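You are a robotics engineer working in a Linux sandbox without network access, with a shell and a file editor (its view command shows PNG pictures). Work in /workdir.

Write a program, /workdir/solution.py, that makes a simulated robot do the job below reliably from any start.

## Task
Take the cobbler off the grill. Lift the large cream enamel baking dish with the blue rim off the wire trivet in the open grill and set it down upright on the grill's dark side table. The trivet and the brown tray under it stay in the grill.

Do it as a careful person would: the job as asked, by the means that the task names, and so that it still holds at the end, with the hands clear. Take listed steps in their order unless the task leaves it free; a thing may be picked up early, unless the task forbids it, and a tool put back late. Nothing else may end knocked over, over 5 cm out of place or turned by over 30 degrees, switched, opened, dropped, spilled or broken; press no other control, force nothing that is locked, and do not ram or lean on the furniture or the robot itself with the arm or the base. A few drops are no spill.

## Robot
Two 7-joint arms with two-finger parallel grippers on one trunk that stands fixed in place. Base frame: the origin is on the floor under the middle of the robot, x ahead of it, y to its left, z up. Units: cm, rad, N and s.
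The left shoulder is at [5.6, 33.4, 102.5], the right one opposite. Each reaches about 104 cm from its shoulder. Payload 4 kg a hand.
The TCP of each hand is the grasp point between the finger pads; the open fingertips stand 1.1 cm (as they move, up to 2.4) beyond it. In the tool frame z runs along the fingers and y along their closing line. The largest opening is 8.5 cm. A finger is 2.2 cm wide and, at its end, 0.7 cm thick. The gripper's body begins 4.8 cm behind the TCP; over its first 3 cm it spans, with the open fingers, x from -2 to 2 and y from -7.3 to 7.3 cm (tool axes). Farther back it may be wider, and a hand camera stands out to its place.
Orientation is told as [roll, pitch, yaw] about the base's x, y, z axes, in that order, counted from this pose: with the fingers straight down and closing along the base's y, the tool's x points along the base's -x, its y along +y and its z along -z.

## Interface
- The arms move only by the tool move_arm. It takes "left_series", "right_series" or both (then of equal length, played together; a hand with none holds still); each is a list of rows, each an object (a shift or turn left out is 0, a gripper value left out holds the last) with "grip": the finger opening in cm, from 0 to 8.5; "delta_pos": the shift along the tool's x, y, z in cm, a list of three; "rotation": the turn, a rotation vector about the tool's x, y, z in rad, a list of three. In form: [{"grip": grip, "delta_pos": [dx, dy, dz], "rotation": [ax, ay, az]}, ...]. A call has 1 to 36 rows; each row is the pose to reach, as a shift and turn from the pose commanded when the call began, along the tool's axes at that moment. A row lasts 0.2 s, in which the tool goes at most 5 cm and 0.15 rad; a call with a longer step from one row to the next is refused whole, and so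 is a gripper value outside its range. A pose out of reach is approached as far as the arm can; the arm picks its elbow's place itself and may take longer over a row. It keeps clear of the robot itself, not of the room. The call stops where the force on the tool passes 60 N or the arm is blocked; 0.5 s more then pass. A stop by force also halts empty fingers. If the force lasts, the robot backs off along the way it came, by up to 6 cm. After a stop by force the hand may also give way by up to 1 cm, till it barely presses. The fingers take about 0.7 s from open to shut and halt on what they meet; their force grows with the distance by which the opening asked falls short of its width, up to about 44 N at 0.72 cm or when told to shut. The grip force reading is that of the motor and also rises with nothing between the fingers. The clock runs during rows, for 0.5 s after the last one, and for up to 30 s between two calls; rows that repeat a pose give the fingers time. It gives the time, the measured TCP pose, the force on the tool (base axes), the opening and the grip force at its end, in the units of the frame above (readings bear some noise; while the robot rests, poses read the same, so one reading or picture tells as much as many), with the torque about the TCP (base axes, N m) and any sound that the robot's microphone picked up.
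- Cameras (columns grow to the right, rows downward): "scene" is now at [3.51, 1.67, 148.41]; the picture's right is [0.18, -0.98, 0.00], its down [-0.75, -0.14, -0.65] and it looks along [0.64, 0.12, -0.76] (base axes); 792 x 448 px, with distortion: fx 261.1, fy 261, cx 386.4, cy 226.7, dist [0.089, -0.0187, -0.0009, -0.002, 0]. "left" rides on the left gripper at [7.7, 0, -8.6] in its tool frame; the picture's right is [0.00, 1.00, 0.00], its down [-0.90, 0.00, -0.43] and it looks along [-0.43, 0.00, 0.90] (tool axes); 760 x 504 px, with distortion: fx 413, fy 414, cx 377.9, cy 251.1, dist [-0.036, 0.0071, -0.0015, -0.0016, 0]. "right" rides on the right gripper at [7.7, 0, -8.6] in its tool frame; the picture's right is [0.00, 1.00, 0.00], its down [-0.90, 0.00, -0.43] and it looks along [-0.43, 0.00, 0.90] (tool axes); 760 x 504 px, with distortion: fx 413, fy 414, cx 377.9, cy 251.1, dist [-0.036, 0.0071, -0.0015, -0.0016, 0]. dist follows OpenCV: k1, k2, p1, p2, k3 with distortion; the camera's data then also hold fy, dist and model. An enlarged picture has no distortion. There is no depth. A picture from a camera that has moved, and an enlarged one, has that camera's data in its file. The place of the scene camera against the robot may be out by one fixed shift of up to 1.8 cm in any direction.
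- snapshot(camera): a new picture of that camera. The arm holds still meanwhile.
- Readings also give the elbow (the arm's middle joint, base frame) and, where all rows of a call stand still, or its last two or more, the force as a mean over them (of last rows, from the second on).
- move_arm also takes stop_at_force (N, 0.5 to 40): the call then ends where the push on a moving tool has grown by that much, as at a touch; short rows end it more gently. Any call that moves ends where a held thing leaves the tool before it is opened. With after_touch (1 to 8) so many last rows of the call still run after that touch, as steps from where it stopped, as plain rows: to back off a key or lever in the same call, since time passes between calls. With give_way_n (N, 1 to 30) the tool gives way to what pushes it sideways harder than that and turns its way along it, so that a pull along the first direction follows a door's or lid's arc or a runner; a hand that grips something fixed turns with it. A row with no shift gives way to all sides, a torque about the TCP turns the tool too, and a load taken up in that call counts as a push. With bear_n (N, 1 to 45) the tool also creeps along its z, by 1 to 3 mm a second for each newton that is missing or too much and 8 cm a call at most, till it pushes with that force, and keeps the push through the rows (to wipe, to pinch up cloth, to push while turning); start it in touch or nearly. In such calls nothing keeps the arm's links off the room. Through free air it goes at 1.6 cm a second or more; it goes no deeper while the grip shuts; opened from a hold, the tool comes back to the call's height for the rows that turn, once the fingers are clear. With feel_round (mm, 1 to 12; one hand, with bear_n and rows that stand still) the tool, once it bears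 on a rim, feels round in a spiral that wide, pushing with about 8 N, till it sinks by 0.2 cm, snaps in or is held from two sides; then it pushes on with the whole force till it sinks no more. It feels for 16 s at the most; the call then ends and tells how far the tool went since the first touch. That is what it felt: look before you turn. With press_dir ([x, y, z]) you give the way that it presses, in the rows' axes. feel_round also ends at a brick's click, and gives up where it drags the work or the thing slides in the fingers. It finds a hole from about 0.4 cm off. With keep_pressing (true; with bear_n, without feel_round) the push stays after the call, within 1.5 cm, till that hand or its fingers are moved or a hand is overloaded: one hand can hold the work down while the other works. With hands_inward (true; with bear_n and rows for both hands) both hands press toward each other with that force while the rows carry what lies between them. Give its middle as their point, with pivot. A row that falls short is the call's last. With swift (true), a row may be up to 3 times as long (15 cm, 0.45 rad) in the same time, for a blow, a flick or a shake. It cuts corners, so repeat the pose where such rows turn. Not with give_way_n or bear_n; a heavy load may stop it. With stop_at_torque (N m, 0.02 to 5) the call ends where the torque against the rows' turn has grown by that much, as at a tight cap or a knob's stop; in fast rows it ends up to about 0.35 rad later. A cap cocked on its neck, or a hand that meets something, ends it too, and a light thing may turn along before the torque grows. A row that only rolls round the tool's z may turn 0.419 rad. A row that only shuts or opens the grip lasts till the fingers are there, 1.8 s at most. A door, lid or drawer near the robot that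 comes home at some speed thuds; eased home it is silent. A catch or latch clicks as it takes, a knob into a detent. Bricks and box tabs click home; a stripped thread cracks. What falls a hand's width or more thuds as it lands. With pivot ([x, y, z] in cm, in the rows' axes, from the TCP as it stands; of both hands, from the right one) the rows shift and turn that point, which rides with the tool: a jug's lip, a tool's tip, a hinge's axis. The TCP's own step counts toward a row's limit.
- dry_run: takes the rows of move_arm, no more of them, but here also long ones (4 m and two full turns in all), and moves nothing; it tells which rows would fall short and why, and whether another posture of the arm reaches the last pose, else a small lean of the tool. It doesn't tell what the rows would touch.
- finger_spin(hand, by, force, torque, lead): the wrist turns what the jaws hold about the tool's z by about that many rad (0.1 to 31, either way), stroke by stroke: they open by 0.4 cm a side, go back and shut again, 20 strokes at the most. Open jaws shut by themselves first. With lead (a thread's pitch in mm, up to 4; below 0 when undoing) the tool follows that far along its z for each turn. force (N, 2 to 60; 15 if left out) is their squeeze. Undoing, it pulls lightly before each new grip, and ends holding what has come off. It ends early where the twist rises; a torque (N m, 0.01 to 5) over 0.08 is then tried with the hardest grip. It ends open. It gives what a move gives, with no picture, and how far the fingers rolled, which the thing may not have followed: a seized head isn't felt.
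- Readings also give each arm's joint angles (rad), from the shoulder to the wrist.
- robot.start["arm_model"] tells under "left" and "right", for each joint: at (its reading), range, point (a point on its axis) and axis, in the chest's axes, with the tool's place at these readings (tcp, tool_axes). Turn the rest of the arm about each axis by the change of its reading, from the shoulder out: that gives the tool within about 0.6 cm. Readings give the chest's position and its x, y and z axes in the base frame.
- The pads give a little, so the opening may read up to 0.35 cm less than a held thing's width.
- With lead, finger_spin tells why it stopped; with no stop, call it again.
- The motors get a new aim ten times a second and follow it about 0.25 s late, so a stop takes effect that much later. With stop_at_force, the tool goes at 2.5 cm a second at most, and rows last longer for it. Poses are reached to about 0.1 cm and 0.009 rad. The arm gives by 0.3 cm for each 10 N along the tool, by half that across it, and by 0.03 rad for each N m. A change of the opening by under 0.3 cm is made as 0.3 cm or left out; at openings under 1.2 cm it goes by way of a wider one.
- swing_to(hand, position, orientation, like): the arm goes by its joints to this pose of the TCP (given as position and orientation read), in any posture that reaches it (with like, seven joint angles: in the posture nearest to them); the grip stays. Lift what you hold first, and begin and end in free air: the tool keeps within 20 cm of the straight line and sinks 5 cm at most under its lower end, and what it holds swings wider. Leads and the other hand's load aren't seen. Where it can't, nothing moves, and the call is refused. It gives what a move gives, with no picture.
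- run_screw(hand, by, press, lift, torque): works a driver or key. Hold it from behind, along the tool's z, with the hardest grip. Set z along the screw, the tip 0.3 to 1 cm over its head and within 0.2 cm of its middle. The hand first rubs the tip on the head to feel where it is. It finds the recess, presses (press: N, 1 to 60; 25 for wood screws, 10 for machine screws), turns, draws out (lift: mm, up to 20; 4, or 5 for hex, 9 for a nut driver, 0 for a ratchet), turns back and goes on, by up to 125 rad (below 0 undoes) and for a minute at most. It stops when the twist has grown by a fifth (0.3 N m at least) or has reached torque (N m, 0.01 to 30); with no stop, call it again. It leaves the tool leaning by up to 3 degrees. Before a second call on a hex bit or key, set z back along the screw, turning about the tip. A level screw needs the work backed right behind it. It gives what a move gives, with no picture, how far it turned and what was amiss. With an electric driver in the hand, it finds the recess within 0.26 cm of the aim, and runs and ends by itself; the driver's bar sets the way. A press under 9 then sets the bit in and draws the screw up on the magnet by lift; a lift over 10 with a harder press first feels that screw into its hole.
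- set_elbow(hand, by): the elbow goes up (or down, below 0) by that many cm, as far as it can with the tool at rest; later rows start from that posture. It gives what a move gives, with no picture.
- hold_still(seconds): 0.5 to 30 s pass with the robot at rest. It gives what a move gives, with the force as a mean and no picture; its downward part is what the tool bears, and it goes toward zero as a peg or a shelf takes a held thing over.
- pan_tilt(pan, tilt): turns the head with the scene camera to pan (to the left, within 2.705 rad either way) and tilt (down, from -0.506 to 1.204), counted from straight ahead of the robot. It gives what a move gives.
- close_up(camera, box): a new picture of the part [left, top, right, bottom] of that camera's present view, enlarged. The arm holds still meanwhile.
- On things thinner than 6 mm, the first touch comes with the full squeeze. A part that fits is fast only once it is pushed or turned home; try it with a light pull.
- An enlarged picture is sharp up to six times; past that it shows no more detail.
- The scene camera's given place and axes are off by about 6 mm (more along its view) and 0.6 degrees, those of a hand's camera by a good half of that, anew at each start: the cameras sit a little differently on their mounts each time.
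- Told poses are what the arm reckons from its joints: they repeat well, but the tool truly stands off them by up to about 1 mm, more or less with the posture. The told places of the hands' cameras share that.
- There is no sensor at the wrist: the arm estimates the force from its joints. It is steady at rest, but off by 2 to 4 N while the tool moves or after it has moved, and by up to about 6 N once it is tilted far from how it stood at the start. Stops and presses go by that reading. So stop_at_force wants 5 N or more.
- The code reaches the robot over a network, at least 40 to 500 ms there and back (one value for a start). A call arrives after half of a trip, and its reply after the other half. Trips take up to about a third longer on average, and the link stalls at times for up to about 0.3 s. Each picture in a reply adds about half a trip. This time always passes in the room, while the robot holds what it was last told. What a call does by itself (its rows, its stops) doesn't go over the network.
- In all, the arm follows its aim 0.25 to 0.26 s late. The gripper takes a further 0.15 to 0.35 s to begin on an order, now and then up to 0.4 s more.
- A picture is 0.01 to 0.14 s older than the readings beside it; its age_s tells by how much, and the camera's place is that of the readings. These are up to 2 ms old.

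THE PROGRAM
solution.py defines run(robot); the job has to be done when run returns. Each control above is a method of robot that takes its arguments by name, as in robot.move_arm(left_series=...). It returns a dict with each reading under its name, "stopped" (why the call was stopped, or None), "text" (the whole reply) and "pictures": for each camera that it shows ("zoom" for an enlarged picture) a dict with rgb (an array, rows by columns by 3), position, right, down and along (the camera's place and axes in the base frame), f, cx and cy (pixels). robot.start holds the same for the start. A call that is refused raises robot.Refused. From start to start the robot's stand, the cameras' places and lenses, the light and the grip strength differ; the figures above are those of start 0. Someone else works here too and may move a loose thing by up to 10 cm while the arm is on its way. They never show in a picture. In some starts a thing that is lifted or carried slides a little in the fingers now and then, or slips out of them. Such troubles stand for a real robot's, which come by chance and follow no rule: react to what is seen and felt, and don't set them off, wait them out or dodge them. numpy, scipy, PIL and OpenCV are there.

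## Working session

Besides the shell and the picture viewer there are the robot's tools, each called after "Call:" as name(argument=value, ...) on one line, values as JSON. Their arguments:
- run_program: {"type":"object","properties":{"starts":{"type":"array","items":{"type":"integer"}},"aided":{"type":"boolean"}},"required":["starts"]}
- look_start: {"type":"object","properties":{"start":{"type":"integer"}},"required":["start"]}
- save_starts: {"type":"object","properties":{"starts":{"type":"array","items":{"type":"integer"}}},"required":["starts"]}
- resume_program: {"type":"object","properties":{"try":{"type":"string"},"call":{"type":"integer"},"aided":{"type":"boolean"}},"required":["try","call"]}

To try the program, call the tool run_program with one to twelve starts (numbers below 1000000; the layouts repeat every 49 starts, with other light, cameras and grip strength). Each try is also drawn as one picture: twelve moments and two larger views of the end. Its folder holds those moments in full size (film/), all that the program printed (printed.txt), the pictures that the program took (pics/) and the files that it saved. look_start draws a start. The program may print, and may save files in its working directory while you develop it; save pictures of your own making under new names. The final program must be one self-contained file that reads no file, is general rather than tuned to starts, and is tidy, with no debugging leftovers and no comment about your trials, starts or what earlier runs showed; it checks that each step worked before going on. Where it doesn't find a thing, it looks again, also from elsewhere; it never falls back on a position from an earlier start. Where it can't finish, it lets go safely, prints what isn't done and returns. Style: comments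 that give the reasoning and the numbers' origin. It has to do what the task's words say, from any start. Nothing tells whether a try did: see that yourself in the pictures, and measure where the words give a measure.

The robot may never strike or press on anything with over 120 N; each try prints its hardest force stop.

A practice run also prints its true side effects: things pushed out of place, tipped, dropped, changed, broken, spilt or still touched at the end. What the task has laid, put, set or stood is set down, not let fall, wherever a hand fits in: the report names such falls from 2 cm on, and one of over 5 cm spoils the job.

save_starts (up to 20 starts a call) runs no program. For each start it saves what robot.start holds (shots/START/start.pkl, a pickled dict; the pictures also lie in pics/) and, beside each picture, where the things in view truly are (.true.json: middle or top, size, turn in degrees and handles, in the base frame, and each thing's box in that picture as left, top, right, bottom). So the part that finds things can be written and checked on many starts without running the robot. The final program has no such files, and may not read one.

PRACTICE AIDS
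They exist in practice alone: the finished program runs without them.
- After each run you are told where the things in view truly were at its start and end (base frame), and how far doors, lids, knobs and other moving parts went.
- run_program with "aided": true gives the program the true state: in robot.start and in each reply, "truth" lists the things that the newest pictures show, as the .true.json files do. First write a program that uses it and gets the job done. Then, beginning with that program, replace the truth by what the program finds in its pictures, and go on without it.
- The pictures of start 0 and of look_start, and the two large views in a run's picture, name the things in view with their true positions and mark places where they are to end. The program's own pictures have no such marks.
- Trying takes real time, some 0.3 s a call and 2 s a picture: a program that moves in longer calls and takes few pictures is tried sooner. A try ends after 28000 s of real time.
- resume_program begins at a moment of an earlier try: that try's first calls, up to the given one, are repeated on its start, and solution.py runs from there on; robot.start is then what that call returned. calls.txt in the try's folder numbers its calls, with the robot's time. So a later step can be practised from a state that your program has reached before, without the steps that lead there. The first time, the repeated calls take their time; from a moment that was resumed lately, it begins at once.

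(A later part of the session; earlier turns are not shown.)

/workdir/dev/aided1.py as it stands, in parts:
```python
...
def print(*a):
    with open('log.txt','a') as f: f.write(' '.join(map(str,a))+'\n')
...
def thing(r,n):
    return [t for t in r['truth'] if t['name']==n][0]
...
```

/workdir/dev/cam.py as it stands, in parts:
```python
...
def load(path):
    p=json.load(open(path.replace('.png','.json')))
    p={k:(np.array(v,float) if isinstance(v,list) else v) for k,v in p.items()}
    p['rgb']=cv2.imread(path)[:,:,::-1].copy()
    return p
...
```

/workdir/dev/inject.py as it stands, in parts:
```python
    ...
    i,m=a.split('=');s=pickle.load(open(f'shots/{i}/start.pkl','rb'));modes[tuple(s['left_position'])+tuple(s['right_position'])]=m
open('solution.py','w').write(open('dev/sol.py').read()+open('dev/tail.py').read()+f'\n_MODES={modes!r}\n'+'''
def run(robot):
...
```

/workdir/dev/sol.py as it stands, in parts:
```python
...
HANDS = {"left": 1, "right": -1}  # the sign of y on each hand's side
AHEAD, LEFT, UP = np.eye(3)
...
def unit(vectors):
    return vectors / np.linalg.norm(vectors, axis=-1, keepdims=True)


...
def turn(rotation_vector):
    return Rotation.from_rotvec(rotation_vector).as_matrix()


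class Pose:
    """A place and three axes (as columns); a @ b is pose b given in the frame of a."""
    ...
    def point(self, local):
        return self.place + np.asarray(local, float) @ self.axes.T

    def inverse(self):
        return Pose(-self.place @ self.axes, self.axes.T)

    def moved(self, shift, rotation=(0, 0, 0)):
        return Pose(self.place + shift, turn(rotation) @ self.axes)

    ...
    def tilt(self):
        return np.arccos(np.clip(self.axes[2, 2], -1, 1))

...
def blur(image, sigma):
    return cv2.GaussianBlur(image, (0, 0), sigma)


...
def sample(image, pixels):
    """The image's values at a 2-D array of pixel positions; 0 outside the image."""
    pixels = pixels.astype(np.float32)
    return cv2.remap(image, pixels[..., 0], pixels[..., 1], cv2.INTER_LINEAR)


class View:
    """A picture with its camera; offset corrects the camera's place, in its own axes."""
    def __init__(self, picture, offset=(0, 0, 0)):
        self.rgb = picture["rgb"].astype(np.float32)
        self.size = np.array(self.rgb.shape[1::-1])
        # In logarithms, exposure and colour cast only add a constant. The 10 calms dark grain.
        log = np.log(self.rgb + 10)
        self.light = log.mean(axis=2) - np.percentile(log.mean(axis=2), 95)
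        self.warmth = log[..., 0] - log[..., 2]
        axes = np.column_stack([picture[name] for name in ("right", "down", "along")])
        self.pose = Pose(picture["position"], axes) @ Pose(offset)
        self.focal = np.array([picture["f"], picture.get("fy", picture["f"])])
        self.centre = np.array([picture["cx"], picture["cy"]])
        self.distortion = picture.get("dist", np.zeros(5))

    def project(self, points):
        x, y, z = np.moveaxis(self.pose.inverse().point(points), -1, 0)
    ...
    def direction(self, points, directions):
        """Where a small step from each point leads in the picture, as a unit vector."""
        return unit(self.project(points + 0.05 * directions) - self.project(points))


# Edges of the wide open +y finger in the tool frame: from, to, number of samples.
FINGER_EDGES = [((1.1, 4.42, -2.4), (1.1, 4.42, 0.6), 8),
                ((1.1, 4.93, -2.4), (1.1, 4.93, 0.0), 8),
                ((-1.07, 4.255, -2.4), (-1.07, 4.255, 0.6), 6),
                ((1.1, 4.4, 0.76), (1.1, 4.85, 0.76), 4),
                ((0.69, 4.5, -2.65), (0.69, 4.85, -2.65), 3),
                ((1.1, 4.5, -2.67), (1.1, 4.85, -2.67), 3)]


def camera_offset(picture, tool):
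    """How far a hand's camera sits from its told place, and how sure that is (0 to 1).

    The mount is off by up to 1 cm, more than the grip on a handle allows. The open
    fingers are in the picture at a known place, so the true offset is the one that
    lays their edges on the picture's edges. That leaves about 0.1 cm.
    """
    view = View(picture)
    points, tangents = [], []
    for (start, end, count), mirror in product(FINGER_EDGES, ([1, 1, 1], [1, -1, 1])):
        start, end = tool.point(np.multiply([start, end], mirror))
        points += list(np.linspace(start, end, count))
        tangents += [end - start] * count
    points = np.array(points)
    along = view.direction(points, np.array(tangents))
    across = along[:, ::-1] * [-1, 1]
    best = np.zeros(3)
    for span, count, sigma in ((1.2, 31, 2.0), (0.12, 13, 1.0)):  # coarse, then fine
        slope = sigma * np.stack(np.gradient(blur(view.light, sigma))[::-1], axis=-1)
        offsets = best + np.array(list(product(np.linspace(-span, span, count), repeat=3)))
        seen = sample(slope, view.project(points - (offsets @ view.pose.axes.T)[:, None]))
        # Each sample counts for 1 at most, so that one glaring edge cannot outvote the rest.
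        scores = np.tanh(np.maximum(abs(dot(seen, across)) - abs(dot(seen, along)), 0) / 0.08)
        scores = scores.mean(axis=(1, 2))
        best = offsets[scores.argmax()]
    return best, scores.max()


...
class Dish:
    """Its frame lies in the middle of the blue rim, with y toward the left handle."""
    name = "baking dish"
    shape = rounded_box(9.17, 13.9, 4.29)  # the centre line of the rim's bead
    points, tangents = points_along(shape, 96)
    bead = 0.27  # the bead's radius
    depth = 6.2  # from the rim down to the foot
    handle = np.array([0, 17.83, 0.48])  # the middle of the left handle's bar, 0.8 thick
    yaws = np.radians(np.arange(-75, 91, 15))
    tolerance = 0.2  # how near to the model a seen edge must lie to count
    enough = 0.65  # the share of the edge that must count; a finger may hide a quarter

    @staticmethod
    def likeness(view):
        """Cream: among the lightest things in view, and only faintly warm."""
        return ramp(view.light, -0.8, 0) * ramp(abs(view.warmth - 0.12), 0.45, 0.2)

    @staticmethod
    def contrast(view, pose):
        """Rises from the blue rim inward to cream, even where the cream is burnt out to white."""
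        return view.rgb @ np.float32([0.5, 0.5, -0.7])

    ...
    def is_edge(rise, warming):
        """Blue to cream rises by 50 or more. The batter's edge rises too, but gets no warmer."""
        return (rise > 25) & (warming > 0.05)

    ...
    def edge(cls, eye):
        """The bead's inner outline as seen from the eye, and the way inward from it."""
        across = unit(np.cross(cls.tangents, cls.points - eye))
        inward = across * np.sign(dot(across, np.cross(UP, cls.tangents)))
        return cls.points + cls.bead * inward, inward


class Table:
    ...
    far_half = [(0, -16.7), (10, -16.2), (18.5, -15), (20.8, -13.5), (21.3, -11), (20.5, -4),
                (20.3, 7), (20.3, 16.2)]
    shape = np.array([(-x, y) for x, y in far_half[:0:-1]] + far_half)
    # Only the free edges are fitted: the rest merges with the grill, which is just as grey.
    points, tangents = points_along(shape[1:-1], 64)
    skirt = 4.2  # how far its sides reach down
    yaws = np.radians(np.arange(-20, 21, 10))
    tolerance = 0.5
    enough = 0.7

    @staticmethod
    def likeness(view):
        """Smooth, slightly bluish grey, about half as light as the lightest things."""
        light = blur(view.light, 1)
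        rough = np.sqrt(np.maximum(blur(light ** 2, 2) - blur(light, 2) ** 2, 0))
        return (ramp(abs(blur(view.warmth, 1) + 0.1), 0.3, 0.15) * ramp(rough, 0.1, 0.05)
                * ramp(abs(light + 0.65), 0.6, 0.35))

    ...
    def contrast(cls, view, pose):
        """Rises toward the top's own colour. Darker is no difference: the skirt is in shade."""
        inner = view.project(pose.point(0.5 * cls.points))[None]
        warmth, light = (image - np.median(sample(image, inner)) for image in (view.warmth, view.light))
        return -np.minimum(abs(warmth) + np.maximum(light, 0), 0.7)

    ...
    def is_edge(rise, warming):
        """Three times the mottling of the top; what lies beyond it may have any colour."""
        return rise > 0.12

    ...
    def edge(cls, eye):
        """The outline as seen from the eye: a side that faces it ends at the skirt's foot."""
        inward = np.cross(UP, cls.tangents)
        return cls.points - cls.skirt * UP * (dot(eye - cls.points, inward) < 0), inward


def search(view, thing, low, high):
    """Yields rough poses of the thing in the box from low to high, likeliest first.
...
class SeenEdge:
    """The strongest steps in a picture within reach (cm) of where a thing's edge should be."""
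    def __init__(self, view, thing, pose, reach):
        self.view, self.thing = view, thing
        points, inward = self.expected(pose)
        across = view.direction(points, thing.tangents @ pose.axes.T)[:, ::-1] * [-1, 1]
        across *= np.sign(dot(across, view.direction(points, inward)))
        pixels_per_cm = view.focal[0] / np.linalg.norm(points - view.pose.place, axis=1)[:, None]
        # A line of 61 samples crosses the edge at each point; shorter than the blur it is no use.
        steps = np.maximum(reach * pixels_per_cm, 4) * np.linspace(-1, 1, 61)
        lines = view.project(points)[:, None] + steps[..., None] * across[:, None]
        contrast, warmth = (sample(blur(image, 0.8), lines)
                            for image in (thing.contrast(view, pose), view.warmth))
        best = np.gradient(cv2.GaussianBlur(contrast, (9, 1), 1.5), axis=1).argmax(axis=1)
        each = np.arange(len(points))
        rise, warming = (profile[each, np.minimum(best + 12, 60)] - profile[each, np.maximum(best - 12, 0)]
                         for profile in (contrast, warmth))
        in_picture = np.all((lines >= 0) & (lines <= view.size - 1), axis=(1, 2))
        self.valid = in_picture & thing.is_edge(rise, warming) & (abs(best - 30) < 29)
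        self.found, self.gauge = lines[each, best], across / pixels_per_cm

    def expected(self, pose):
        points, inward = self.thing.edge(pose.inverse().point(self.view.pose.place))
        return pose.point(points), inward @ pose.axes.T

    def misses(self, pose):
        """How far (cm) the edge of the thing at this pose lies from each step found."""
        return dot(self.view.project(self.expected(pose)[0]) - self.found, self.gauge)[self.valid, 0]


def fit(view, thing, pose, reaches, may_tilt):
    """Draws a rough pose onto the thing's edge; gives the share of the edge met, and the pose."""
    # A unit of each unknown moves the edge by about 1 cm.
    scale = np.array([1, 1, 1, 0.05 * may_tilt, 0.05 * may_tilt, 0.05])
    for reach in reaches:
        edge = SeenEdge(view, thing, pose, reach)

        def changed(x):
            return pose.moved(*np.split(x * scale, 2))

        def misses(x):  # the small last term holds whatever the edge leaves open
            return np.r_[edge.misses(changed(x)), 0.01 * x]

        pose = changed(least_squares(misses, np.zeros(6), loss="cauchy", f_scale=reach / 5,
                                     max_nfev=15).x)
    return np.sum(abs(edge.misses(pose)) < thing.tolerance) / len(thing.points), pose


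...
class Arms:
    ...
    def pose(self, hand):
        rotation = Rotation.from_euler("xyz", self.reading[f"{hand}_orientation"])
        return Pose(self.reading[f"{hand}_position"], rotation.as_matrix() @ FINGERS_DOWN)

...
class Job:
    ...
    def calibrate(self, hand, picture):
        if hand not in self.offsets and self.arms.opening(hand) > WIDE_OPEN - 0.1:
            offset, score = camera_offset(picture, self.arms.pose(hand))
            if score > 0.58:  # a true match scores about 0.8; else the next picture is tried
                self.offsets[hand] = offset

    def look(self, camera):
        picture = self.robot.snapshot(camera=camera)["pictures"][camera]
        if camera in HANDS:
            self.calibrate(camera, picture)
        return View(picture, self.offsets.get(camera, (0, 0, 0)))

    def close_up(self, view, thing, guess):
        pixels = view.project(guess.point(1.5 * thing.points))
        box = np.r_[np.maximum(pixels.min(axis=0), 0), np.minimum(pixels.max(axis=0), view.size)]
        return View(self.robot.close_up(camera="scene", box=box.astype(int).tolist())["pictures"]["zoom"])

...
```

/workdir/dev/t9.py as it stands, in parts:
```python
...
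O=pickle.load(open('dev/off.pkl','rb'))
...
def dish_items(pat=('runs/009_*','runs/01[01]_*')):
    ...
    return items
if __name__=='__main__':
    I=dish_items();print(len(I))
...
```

```bash
cd /workdir && cat > dev/ov.py <<'EOF'
import sys;sys.path.insert(0,'dev')
from t9 import *
def overlay(V,thing,pose,reach=.5):
    im=V.rgb[:,:,::-1].astype(np.uint8).copy()
    e=SeenEdge(V,thing,pose,reach);ex=V.project(e.expected(pose)[0])
    m=np.zeros(len(ex));m[e.valid]=e.misses(pose)
    for p,q,v,k in zip(ex,e.found,e.valid,m):
        cv2.circle(im,tuple(np.int32(p)),1,(255,255,0),-1)
        cv2.circle(im,tuple(np.int32(q)),2,(0,200,0) if v and abs(k)<thing.tolerance else (0,160,255) if v else (0,0,255),-1)
    return im
if __name__=='__main__':
    I={c['f']:c for c in dish_items()};ims=[]
    for a in sys.argv[1:]:
        r,n=a.split('/');c=I[f'runs/{r}/pics/{n}.png'];V=View(load(c['f']),O[c['i'],c['hand']])
        im=overlay(V,Dish,Pose(c['best'][1],turn(np.radians(c['best'][2]))));cv2.putText(im,a,(2,14),0,.6,(0,0,255));ims.append(im)
    while len(ims)%2: ims.append(ims[0]*0)
    cv2.imwrite('dev/m0.png',np.vstack([np.hstack(ims[i:i+2]) for i in range(0,len(ims),2)]))
EOF
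python dev/ov.py 011_start12/047_right 011_start10/072_left 011_start2/020_right 010_start6/016_right 011_start4/049_right 011_start3/044_left
```

```text
(no output)
```

View /workdir/dev/m0.png

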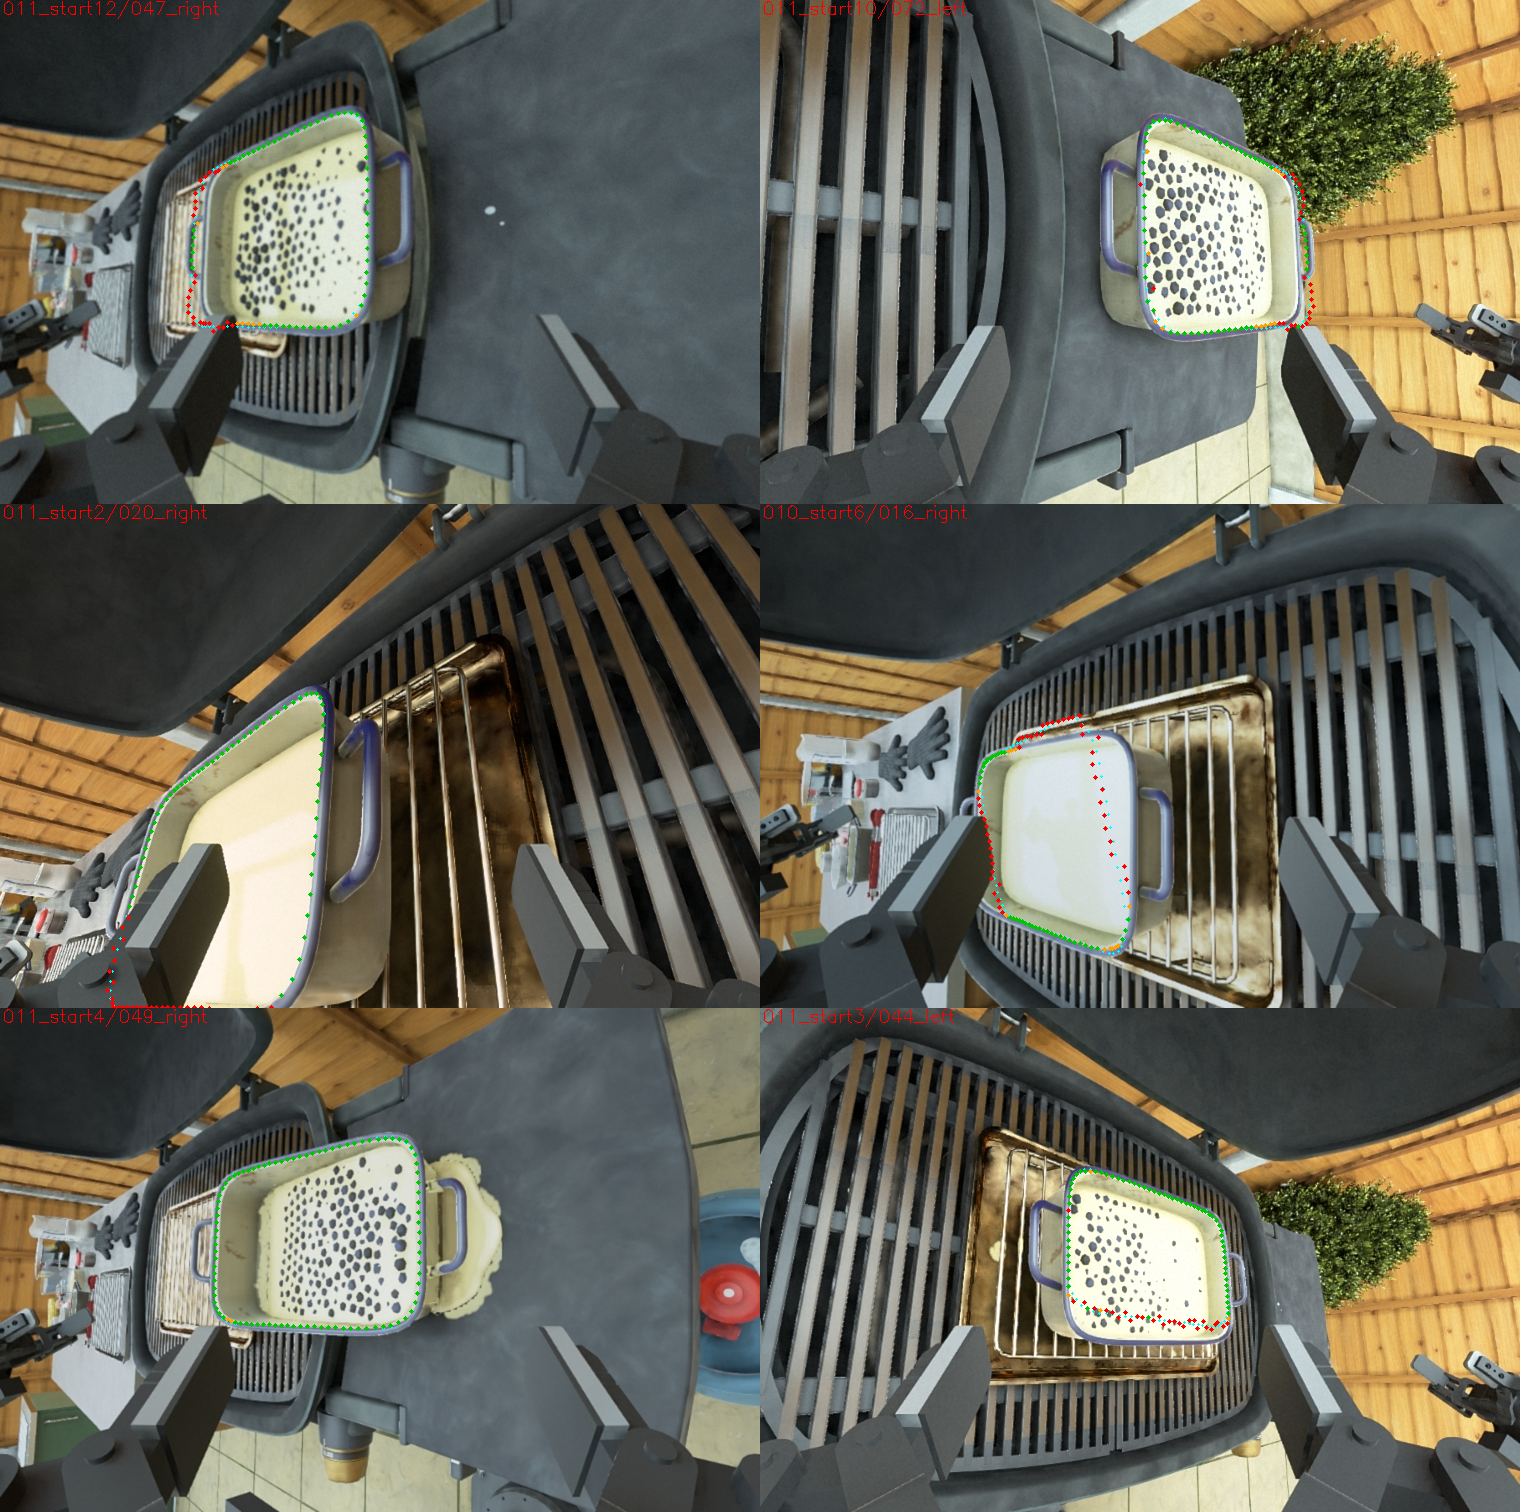

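```bash
cd /workdir && cp dev/sol.py dev/sol_v1.py && python - <<'EOF'
s=open('dev/sol.py').read()
def rep(a,b):
    global s
    assert s.count(a)==1,a
    s=s.replace(a,b)
rep('''        self.distortion = picture.get("dist", np.zeros(5))
''','''        self.distortion = picture.get("dist", np.zeros(5))
        self.clear = np.ones_like(self.light)  # 0 where something known is in the way
''')
rep('''        return unit(self.project(points + 0.05 * directions) - self.project(points))

''','''        return unit(self.project(points + 0.05 * directions) - self.project(points))

    def cover(self, corners):
        cv2.fillConvexPoly(self.clear, cv2.convexHull(np.int32(self.project(corners))), 0)

''')
rep('''                ((1.1, 4.5, -2.67), (1.1, 4.85, -2.67), 3)]
''','''                ((1.1, 4.5, -2.67), (1.1, 4.85, -2.67), 3)]
# Corners of a hull round that finger and its knuckle.
FINGER_HULL = [*product((-1.1, 1.1), (4.2, 5.0), [0.9]), *product((-1.1, 1.1), (4.2, 6.0), [-4.0])]
MIRRORS = np.array([[1, 1, 1], [1, -1, 1]])  # give both fingers from one
''')
rep('product(FINGER_EDGES, ([1, 1, 1], [1, -1, 1]))','product(FINGER_EDGES, MIRRORS)')
rep('''    enough = 0.65  # the share of the edge that must count; a finger may hide a quarter
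''','')
rep('''    enough = 0.7
''','')
rep('''        in_picture = np.all((lines >= 0) & (lines <= view.size - 1), axis=(1, 2))
        self.valid = in_picture & thing.is_edge(rise, warming) & (abs(best - 30) < 29)
''','''        self.visible = sample(view.clear, lines).min(axis=1) > 0.99
        self.valid = self.visible & thing.is_edge(rise, warming) & (abs(best - 30) < 29)
''')
rep('''self.gauge)[self.valid, 0]
''','''self.gauge)[self.valid, 0]

    def share(self, pose):
        """How much of the visible edge is met; with under 60 % in sight, the rest counts as missed."""
        met = np.sum(abs(self.misses(pose)) < self.thing.tolerance)
        return met / max(self.visible.sum(), 0.6 * len(self.visible))
''')
rep('''    return np.sum(abs(edge.misses(pose)) < thing.tolerance) / len(thing.points), pose
''','''    return edge.share(pose), pose
''')
rep('''        picture = self.robot.snapshot(camera=camera)["pictures"][camera]
        if camera in HANDS:
            self.calibrate(camera, picture)
        return View(picture, self.offsets.get(camera, (0, 0, 0)))
''','''        picture = self.robot.snapshot(camera=camera)["pictures"][camera]
        if camera not in HANDS:
            return View(picture)
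        self.calibrate(camera, picture)
        view = View(picture, self.offsets.get(camera, (0, 0, 0)))
        for mirror in MIRRORS:
            view.cover(self.arms.pose(camera).point(FINGER_HULL * mirror))
        return view
''')
open('dev/sol.py','w').write(s)
EOF
cat >> dev/cam.py <<'EOF'
def handview(f,off):
    import sol
    p=load(f);V=sol.View(p,off)
    cam=sol.Pose(p['position'],np.column_stack([p[n] for n in('right','down','along')]))
    a=np.arctan2(.43,.9)
    mount=sol.Pose([7.7,0,-8.6],np.column_stack([[0,1,0],[-np.cos(a),0,-np.sin(a)],[-np.sin(a),0,np.cos(a)]]))
    tool=cam@mount.inverse()
    for m in sol.MIRRORS: V.cover(tool.point(sol.FINGER_HULL*m))
    return V
EOF
python - <<'EOF'
import sys;sys.path.insert(0,'dev')
from t9 import *
from cam import handview
ims=[]
for r,n,i in(('011_start2','020_right',2),('011_start10','072_left',10),('010_start6','016_right',6),('011_start3','044_left',3)):
    V=handview(f'runs/{r}/pics/{n}.png',O[i,n[4:]]);im=V.rgb[:,:,::-1].astype(np.uint8).copy()
    c,_=cv2.findContours(np.uint8(V.clear<.5),0,1);cv2.drawContours(im,c,-1,(0,0,255));ims.append(im[250:])
cv2.imwrite('dev/m0.png',np.vstack([np.hstack(ims[:2]),np.hstack(ims[2:])]))
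EOF
```

```text
(no output)
```

View /workdir/dev/m0.png

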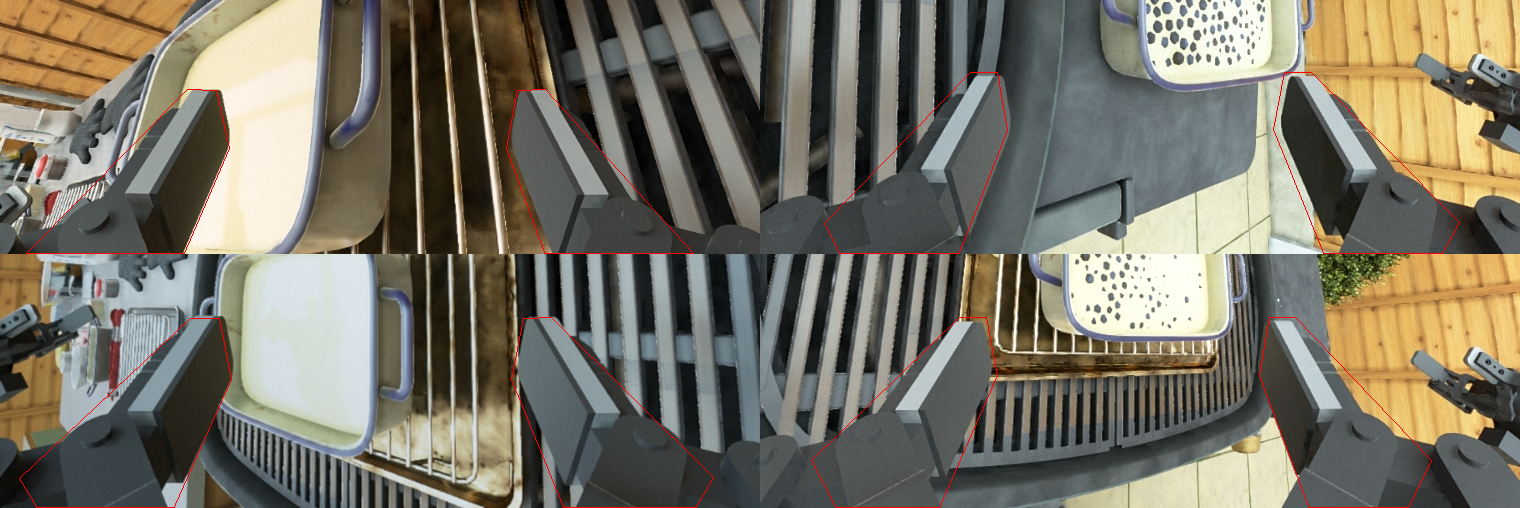

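```bash
cd /workdir && cat > dev/t10.py <<'EOF'
import sys;sys.path.insert(0,'dev')
from t9 import *
from cam import handview
from multiprocessing import Pool
cv2.setNumThreads(1)
I=dish_items()
def work(k):
    c=I[k];V=handview(c['f'],O[c['i'],c['hand']]);g0=Pose(c['fits'][0][0]);res={}
    if c['near']:
        g0=Pose(c['fits'][0][0],turn(np.radians(c['best'][2])))
        return {'near':[fit(V,Dish,g0,(1,.7,.5),True)]}
    G=[g0,*search(V,Dish,g0.place-(14,14,9),g0.place+(14,14,9))]
    for gi,g in enumerate(G):
        for d in(0,-.08,.08):
            s=g.moved(d*(g.place-V.pose.place))
            res['A',gi,d]=fit(V,Dish,s,(2.5,2,1.5,.8,.5),True)
            res['B',gi,d]=fit(V,Dish,fit(V,Dish,s,(2.5,2.5),False)[1],(2,1.5,1,.7,.5),True)
    return res
if __name__=='__main__':
    with Pool(2) as p: R=p.map(work,range(len(I)))
    pickle.dump(R,open('dev/r10.pkl','wb'))
EOF
time OMP_NUM_THREADS=1 OPENBLAS_NUM_THREADS=1 python dev/t10.py
cat > dev/t10b.py <<'EOF'
import sys;sys.path.insert(0,'dev')
from t9 import *
I=dish_items();R=pickle.load(open('dev/r10.pkl','rb'))
print('near',np.sort([r['near'][0][0] for r in R if 'near' in r]))
F=[(c,r) for c,r in zip(I,R) if 'near' not in r];wrong=[];tops=[]
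def gap(a,b): return np.linalg.norm(a.point(Dish.points)-b.point(Dish.points),axis=1).max()
for c,r in F:
    sh,ref=max(r.values(),key=lambda x:x[0]);tops.append(sh)
    if sh<.85: print('weak',c['f'],sh,ref.place)
    wrong+=[(round(s,2),round(gap(p,ref),1),c['f'][5:]) for s,p in r.values() if gap(p,ref)>1.5 and gap(p,ref@Pose((0,0,0),turn(np.pi*UP)))>1.5]
print('tops',np.sort(tops)[:20]);print(sorted(set(wrong))[-10:])
for name,sel in {'A d0':lambda k:k[0]=='A' and k[2]==0,'B d0':lambda k:k[0]=='B' and k[2]==0,'A':lambda k:k[0]=='A','B':lambda k:k[0]=='B'}.items():
    b=np.array([max(v[0] for k,v in r.items() if sel(k)) for c,r in F]);n=np.array([sum(v[0]>.8 for k,v in r.items() if sel(k)) for c,r in F])
    print(name,(b<.8).sum(),'of',len(b),np.sort(n)[:14])
EOF
python dev/t10b.py
```

```text
near [0.93 0.95 0.95 0.96 0.98 0.99 0.99 0.99 0.99 0.99 0.99 0.99 0.99 1.   1.   1.   1.   1.   1.   1.   1.   1.   1.   1.   1.   1.   1.   1.   1.   1.   1.   1.   1.   1.   1.   1.   1.   1.   1.   1.   1.   1.   1.
 1.   1.   1.   1.   1.   1.   1.   1.   1.   1.   1.  ]
weak runs/010_start9/pics/078_left.png 0.7294117647058823 [ 69.51 -31.19  95.18]
weak runs/011_start1/pics/061_left.png 0.8131868131868132 [ 69.76 -36.3   94.87]
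tops [0.73 0.81 0.93 0.93 0.93 0.93 0.93 0.94 0.94 0.94 0.94 0.95 0.95 0.95 0.95 0.96 0.96 0.97 0.97 0.97]
[(np.float64(0.78), np.float64(15.5), '011_start2/pics/055_left.png'), (np.float64(0.79), np.float64(5.6), '010_start4/pics/048_right.png'), (np.float64(0.79), np.float64(6.1), '010_start8/pics/019_left.png'), (np.float64(0.79), np.float64(7.3), '010_start1/pics/015_left.png'), (np.float64(0.8), np.float64(2.1), '011_start4/pics/049_right.png'), (np.float64(0.8), np.float64(5.7), '011_start3/pics/143_right.png'), (np.float64(0.81), np.float64(2.0), '011_start4/pics/049_right.png'), (np.float64(0.81), np.float64(2.3), '011_start4/pics/049_right.png'), (np.float64(0.81), np.float64(5.5), '011_start3/pics/105_right.png'), (np.float64(0.88), np.float64(6.6), '010_start8/pics/016_right.png')]
A d0 10 of 112 [0 0 0 0 0 0 0 0 0 0 1 1 1 1]
B d0 3 of 112 [0 0 0 1 1 1 1 1 1 1 1 1 1 1]
A 5 of 112 [0 0 0 0 0 1 1 1 1 2 2 2 2 2]
B 1 of 112 [0 1 2 2 2 3 3 3 3 3 3 3 3 4]
real	2m33.903s
user	5m0.331s
sys	0m0.787s
```

```bash
cd /workdir && cat > dev/t10c.py <<'EOF'
import sys;sys.path.insert(0,'dev')
from ov import *
from cam import handview
I=dish_items();R=pickle.load(open('dev/r10.pkl','rb'));D={c['f']:(c,r) for c,r in zip(I,R)}
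def gap(a,b): return np.linalg.norm(a.point(Dish.points)-b.point(Dish.points),axis=1).max()
ims=[]
for a,wrong in(('010_start9/pics/078_left',0),('011_start1/pics/061_left',0),('010_start8/pics/016_right',1),('011_start3/pics/105_right',1)):
    c,r=D[f'runs/{a}.png'];V=handview(c['f'],O[c['i'],c['hand']]);sh,p=max(r.values(),key=lambda x:x[0])
    if wrong: sh,p=max((x for x in r.values() if gap(x[1],p)>1.5),key=lambda x:x[0])
    print(a,sh,p.place,np.degrees(p.tilt()));ims.append(overlay(V,Dish,p))
cv2.imwrite('dev/m0.png',np.vstack([np.hstack(ims[i:i+2]) for i in range(0,len(ims),2)]))
EOF
python dev/t10c.py
```

```text
010_start9/pics/078_left 0.7294117647058823 [ 69.51 -31.19  95.18] 3.032319168575515
011_start1/pics/061_left 0.8131868131868132 [ 69.76 -36.3   94.87] 0.07424058225155347
010_start8/pics/016_right 0.875 [ 68.62  27.6  101.29] 3.126179326957626
011_start3/pics/105_right 0.8068181818181818 [ 68.    31.04 101.03] 3.449314289141738
```

View /workdir/dev/m0.png

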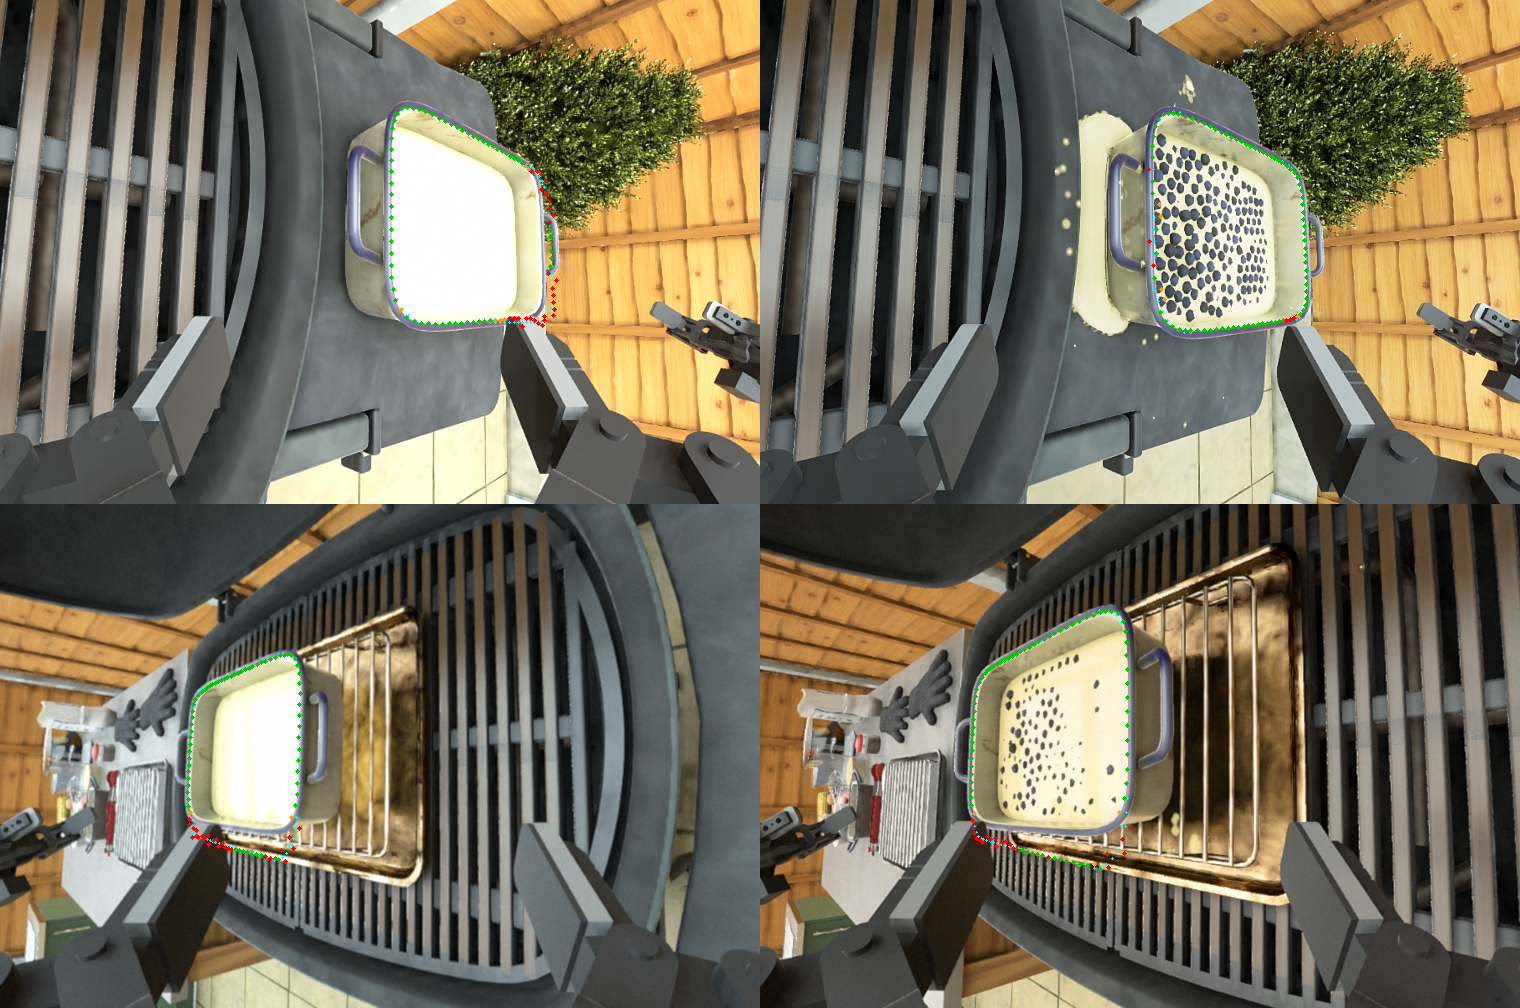

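```bash
cd /workdir && python - <<'EOF'
s=open('dev/sol.py').read()
a=s.index('        contrast, warmth = (sample(blur(image, 0.8), lines)');b=s.index('    def expected(self, pose):')
s=s[:a]+'''        contrast, warmth = (blur(image, 0.8) for image in (thing.contrast(view, pose), view.warmth))
        best = np.gradient(cv2.GaussianBlur(sample(contrast, lines), (9, 1), 1.5), axis=1).argmax(axis=1)
        self.found, self.gauge = lines[np.arange(len(lines)), best], across / pixels_per_cm
        # A step is judged by what lies just beside it: 0.25 outward is still on the rim's bead.
        beside = np.maximum(0.25 * pixels_per_cm, 2) * across
        sides = np.stack([self.found - beside, self.found + beside], axis=1)
        rise, warming = (sample(image, sides) @ [-1, 1] for image in (contrast, warmth))
        self.visible = sample(view.clear, lines).min(axis=1) > 0.99
        self.valid = self.visible & thing.is_edge(rise, warming) & (abs(best - 30) < 29)

'''+s[b:]
open('dev/sol.py','w').write(s)
EOF
time OMP_NUM_THREADS=1 OPENBLAS_NUM_THREADS=1 python dev/t10.py; python dev/t10b.py; python dev/t8.py | tail -16
```

```text
near [0.93 0.94 0.95 0.96 0.98 0.99 0.99 0.99 0.99 0.99 0.99 0.99 0.99 0.99 1.   1.   1.   1.   1.   1.   1.   1.   1.   1.   1.   1.   1.   1.   1.   1.   1.   1.   1.   1.   1.   1.   1.   1.   1.   1.   1.   1.   1.
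 1.   1.   1.   1.   1.   1.   1.   1.   1.   1.   1.  ]
tops [0.9  0.92 0.92 0.93 0.93 0.93 0.93 0.93 0.94 0.94 0.94 0.95 0.95 0.95 0.95 0.95 0.96 0.96 0.96 0.97]
[(np.float64(0.77), np.float64(7.3), '010_start1/pics/015_left.png'), (np.float64(0.78), np.float64(2.4), '011_start3/pics/044_left.png'), (np.float64(0.78), np.float64(3.4), '011_start1/pics/061_left.png'), (np.float64(0.79), np.float64(7.3), '010_start1/pics/015_left.png'), (np.float64(0.8), np.float64(2.1), '011_start10/pics/084_left.png'), (np.float64(0.8), np.float64(2.1), '011_start4/pics/049_right.png'), (np.float64(0.8), np.float64(2.2), '011_start1/pics/061_left.png'), (np.float64(0.8), np.float64(25.8), '011_start2/pics/025_left.png'), (np.float64(0.81), np.float64(2.1), '011_start10/pics/084_left.png'), (np.float64(0.86), np.float64(6.7), '010_start8/pics/016_right.png')]
A d0 0 of 112 [1 1 1 1 1 1 1 2 2 2 2 2 2 2]
B d0 2 of 112 [0 0 1 2 2 2 2 2 2 2 2 2 2 2]
A 0 of 112 [2 3 4 4 4 4 5 5 5 5 5 6 6 6]
B 0 of 112 [1 1 3 6 6 6 6 6 6 6 6 6 6 6]
009_start0   [-1.   4.   2.5] ['0.98 0.98 0.98 0.98 0.98 0.56 0.61', '0.80 0.95 0.95 0.97 0.97 0.81 0.21'] [array([ 0. ,  0. , -0.5])]
009_start48  [-1.   1.   2.5] ['0.23 0.98 0.98 0.98 0.98 0.98 0.81', '0.92 0.94 0.89 0.89 0.94 0.80 0.31'] [array([ 1. ,  1. , -0.5])]
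010_start1   [ 2.   1.  -0.5] ['0.98 0.98 0.98 0.98 0.98 0.80 0.78', '0.70 0.92 0.92 0.92 0.92 0.77 0.33'] [array([ 0. ,  1. , -0.5])]
010_start2   [ 3.  -2.  -3.5] ['0.72 0.73 0.97 0.97 0.97 0.97 0.75', '0.00 0.94 0.94 0.94 0.94 0.81 0.27'] [array([ 0. ,  0. , -0.5])]
010_start5   [-1.   2.   2.5] ['0.27 0.98 0.98 0.98 0.98 0.98 0.50', '0.95 0.95 0.95 0.94 0.95 0.77 0.27'] [array([ 1. ,  1. , -0.5])]
010_start6   [ 2.  -1.  -0.5] ['0.73 0.97 0.97 0.97 0.97 0.97 0.80', '0.00 0.91 0.92 0.86 0.91 0.69 0.09'] [array([ 1. ,  1. , -0.5])]
010_start7   [0.  2.  2.5] ['0.95 0.95 0.95 0.95 0.95 0.72 0.72', '0.95 0.95 0.95 0.95 0.95 0.78 0.28'] [array([-2. ,  0. ,  2.5])]
010_start8   [ 3.  -1.  -0.5] ['0.25 0.97 0.98 0.98 0.98 0.72 0.75', '0.00 0.95 0.95 0.95 0.95 0.78 0.06'] [array([ 0. ,  0. , -0.5])]
010_start9   [-3.   3.   2.5] ['0.98 0.98 0.98 0.98 0.98 0.98 0.78', '0.95 0.95 0.95 0.95 0.95 0.81 0.25'] [array([ 0. ,  1. , -0.5])]
011_start1   [ 2.   1.  -0.5] ['0.98 0.98 0.98 0.98 0.98 0.77 0.80', '0.91 0.73 0.92 0.92 0.94 0.80 0.33'] [array([ 0. ,  1. , -0.5])]
011_start10  [ 3.  -1.  -0.5] ['0.25 0.97 0.97 0.97 0.97 0.97 0.97', '0.00 0.92 0.94 0.94 0.94 0.80 0.36'] [array([ 0. ,  0. , -0.5])]
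011_start11  [ 2.   0.  -0.5] ['0.98 0.98 0.98 0.98 0.98 0.98 0.77', '0.94 0.94 0.94 0.94 0.94 0.80 0.20'] [array([ 0. ,  0. , -0.5])]
011_start12  [-2.   3.   2.5] ['0.95 0.95 0.95 0.95 0.95 0.72 0.77', '0.94 0.95 0.95 0.95 0.95 0.78 0.28'] [array([-2. ,  0. ,  2.5])]
011_start2   [-4.   2.   2.5] ['0.70 0.72 0.95 0.95 0.95 0.95 0.75', '0.00 0.94 0.86 0.92 0.89 0.80 0.07'] [array([ 0. ,  0. , -0.5])]
011_start3   [-6.   5.   5.5] ['0.97 0.97 0.97 0.97 0.97 0.73 0.70', '0.77 0.97 0.97 0.97 0.97 0.98 0.31'] [array([-1. ,  0. , -0.5])]
011_start4   [-3.   2.   2.5] ['0.98 0.98 0.98 0.98 0.98 0.98 0.80', '0.00 0.92 0.92 0.92 0.94 0.72 0.11'] [array([-3. , -1. ,  2.5])]
real	1m58.813s
user	3m48.080s
sys	0m0.783s
```

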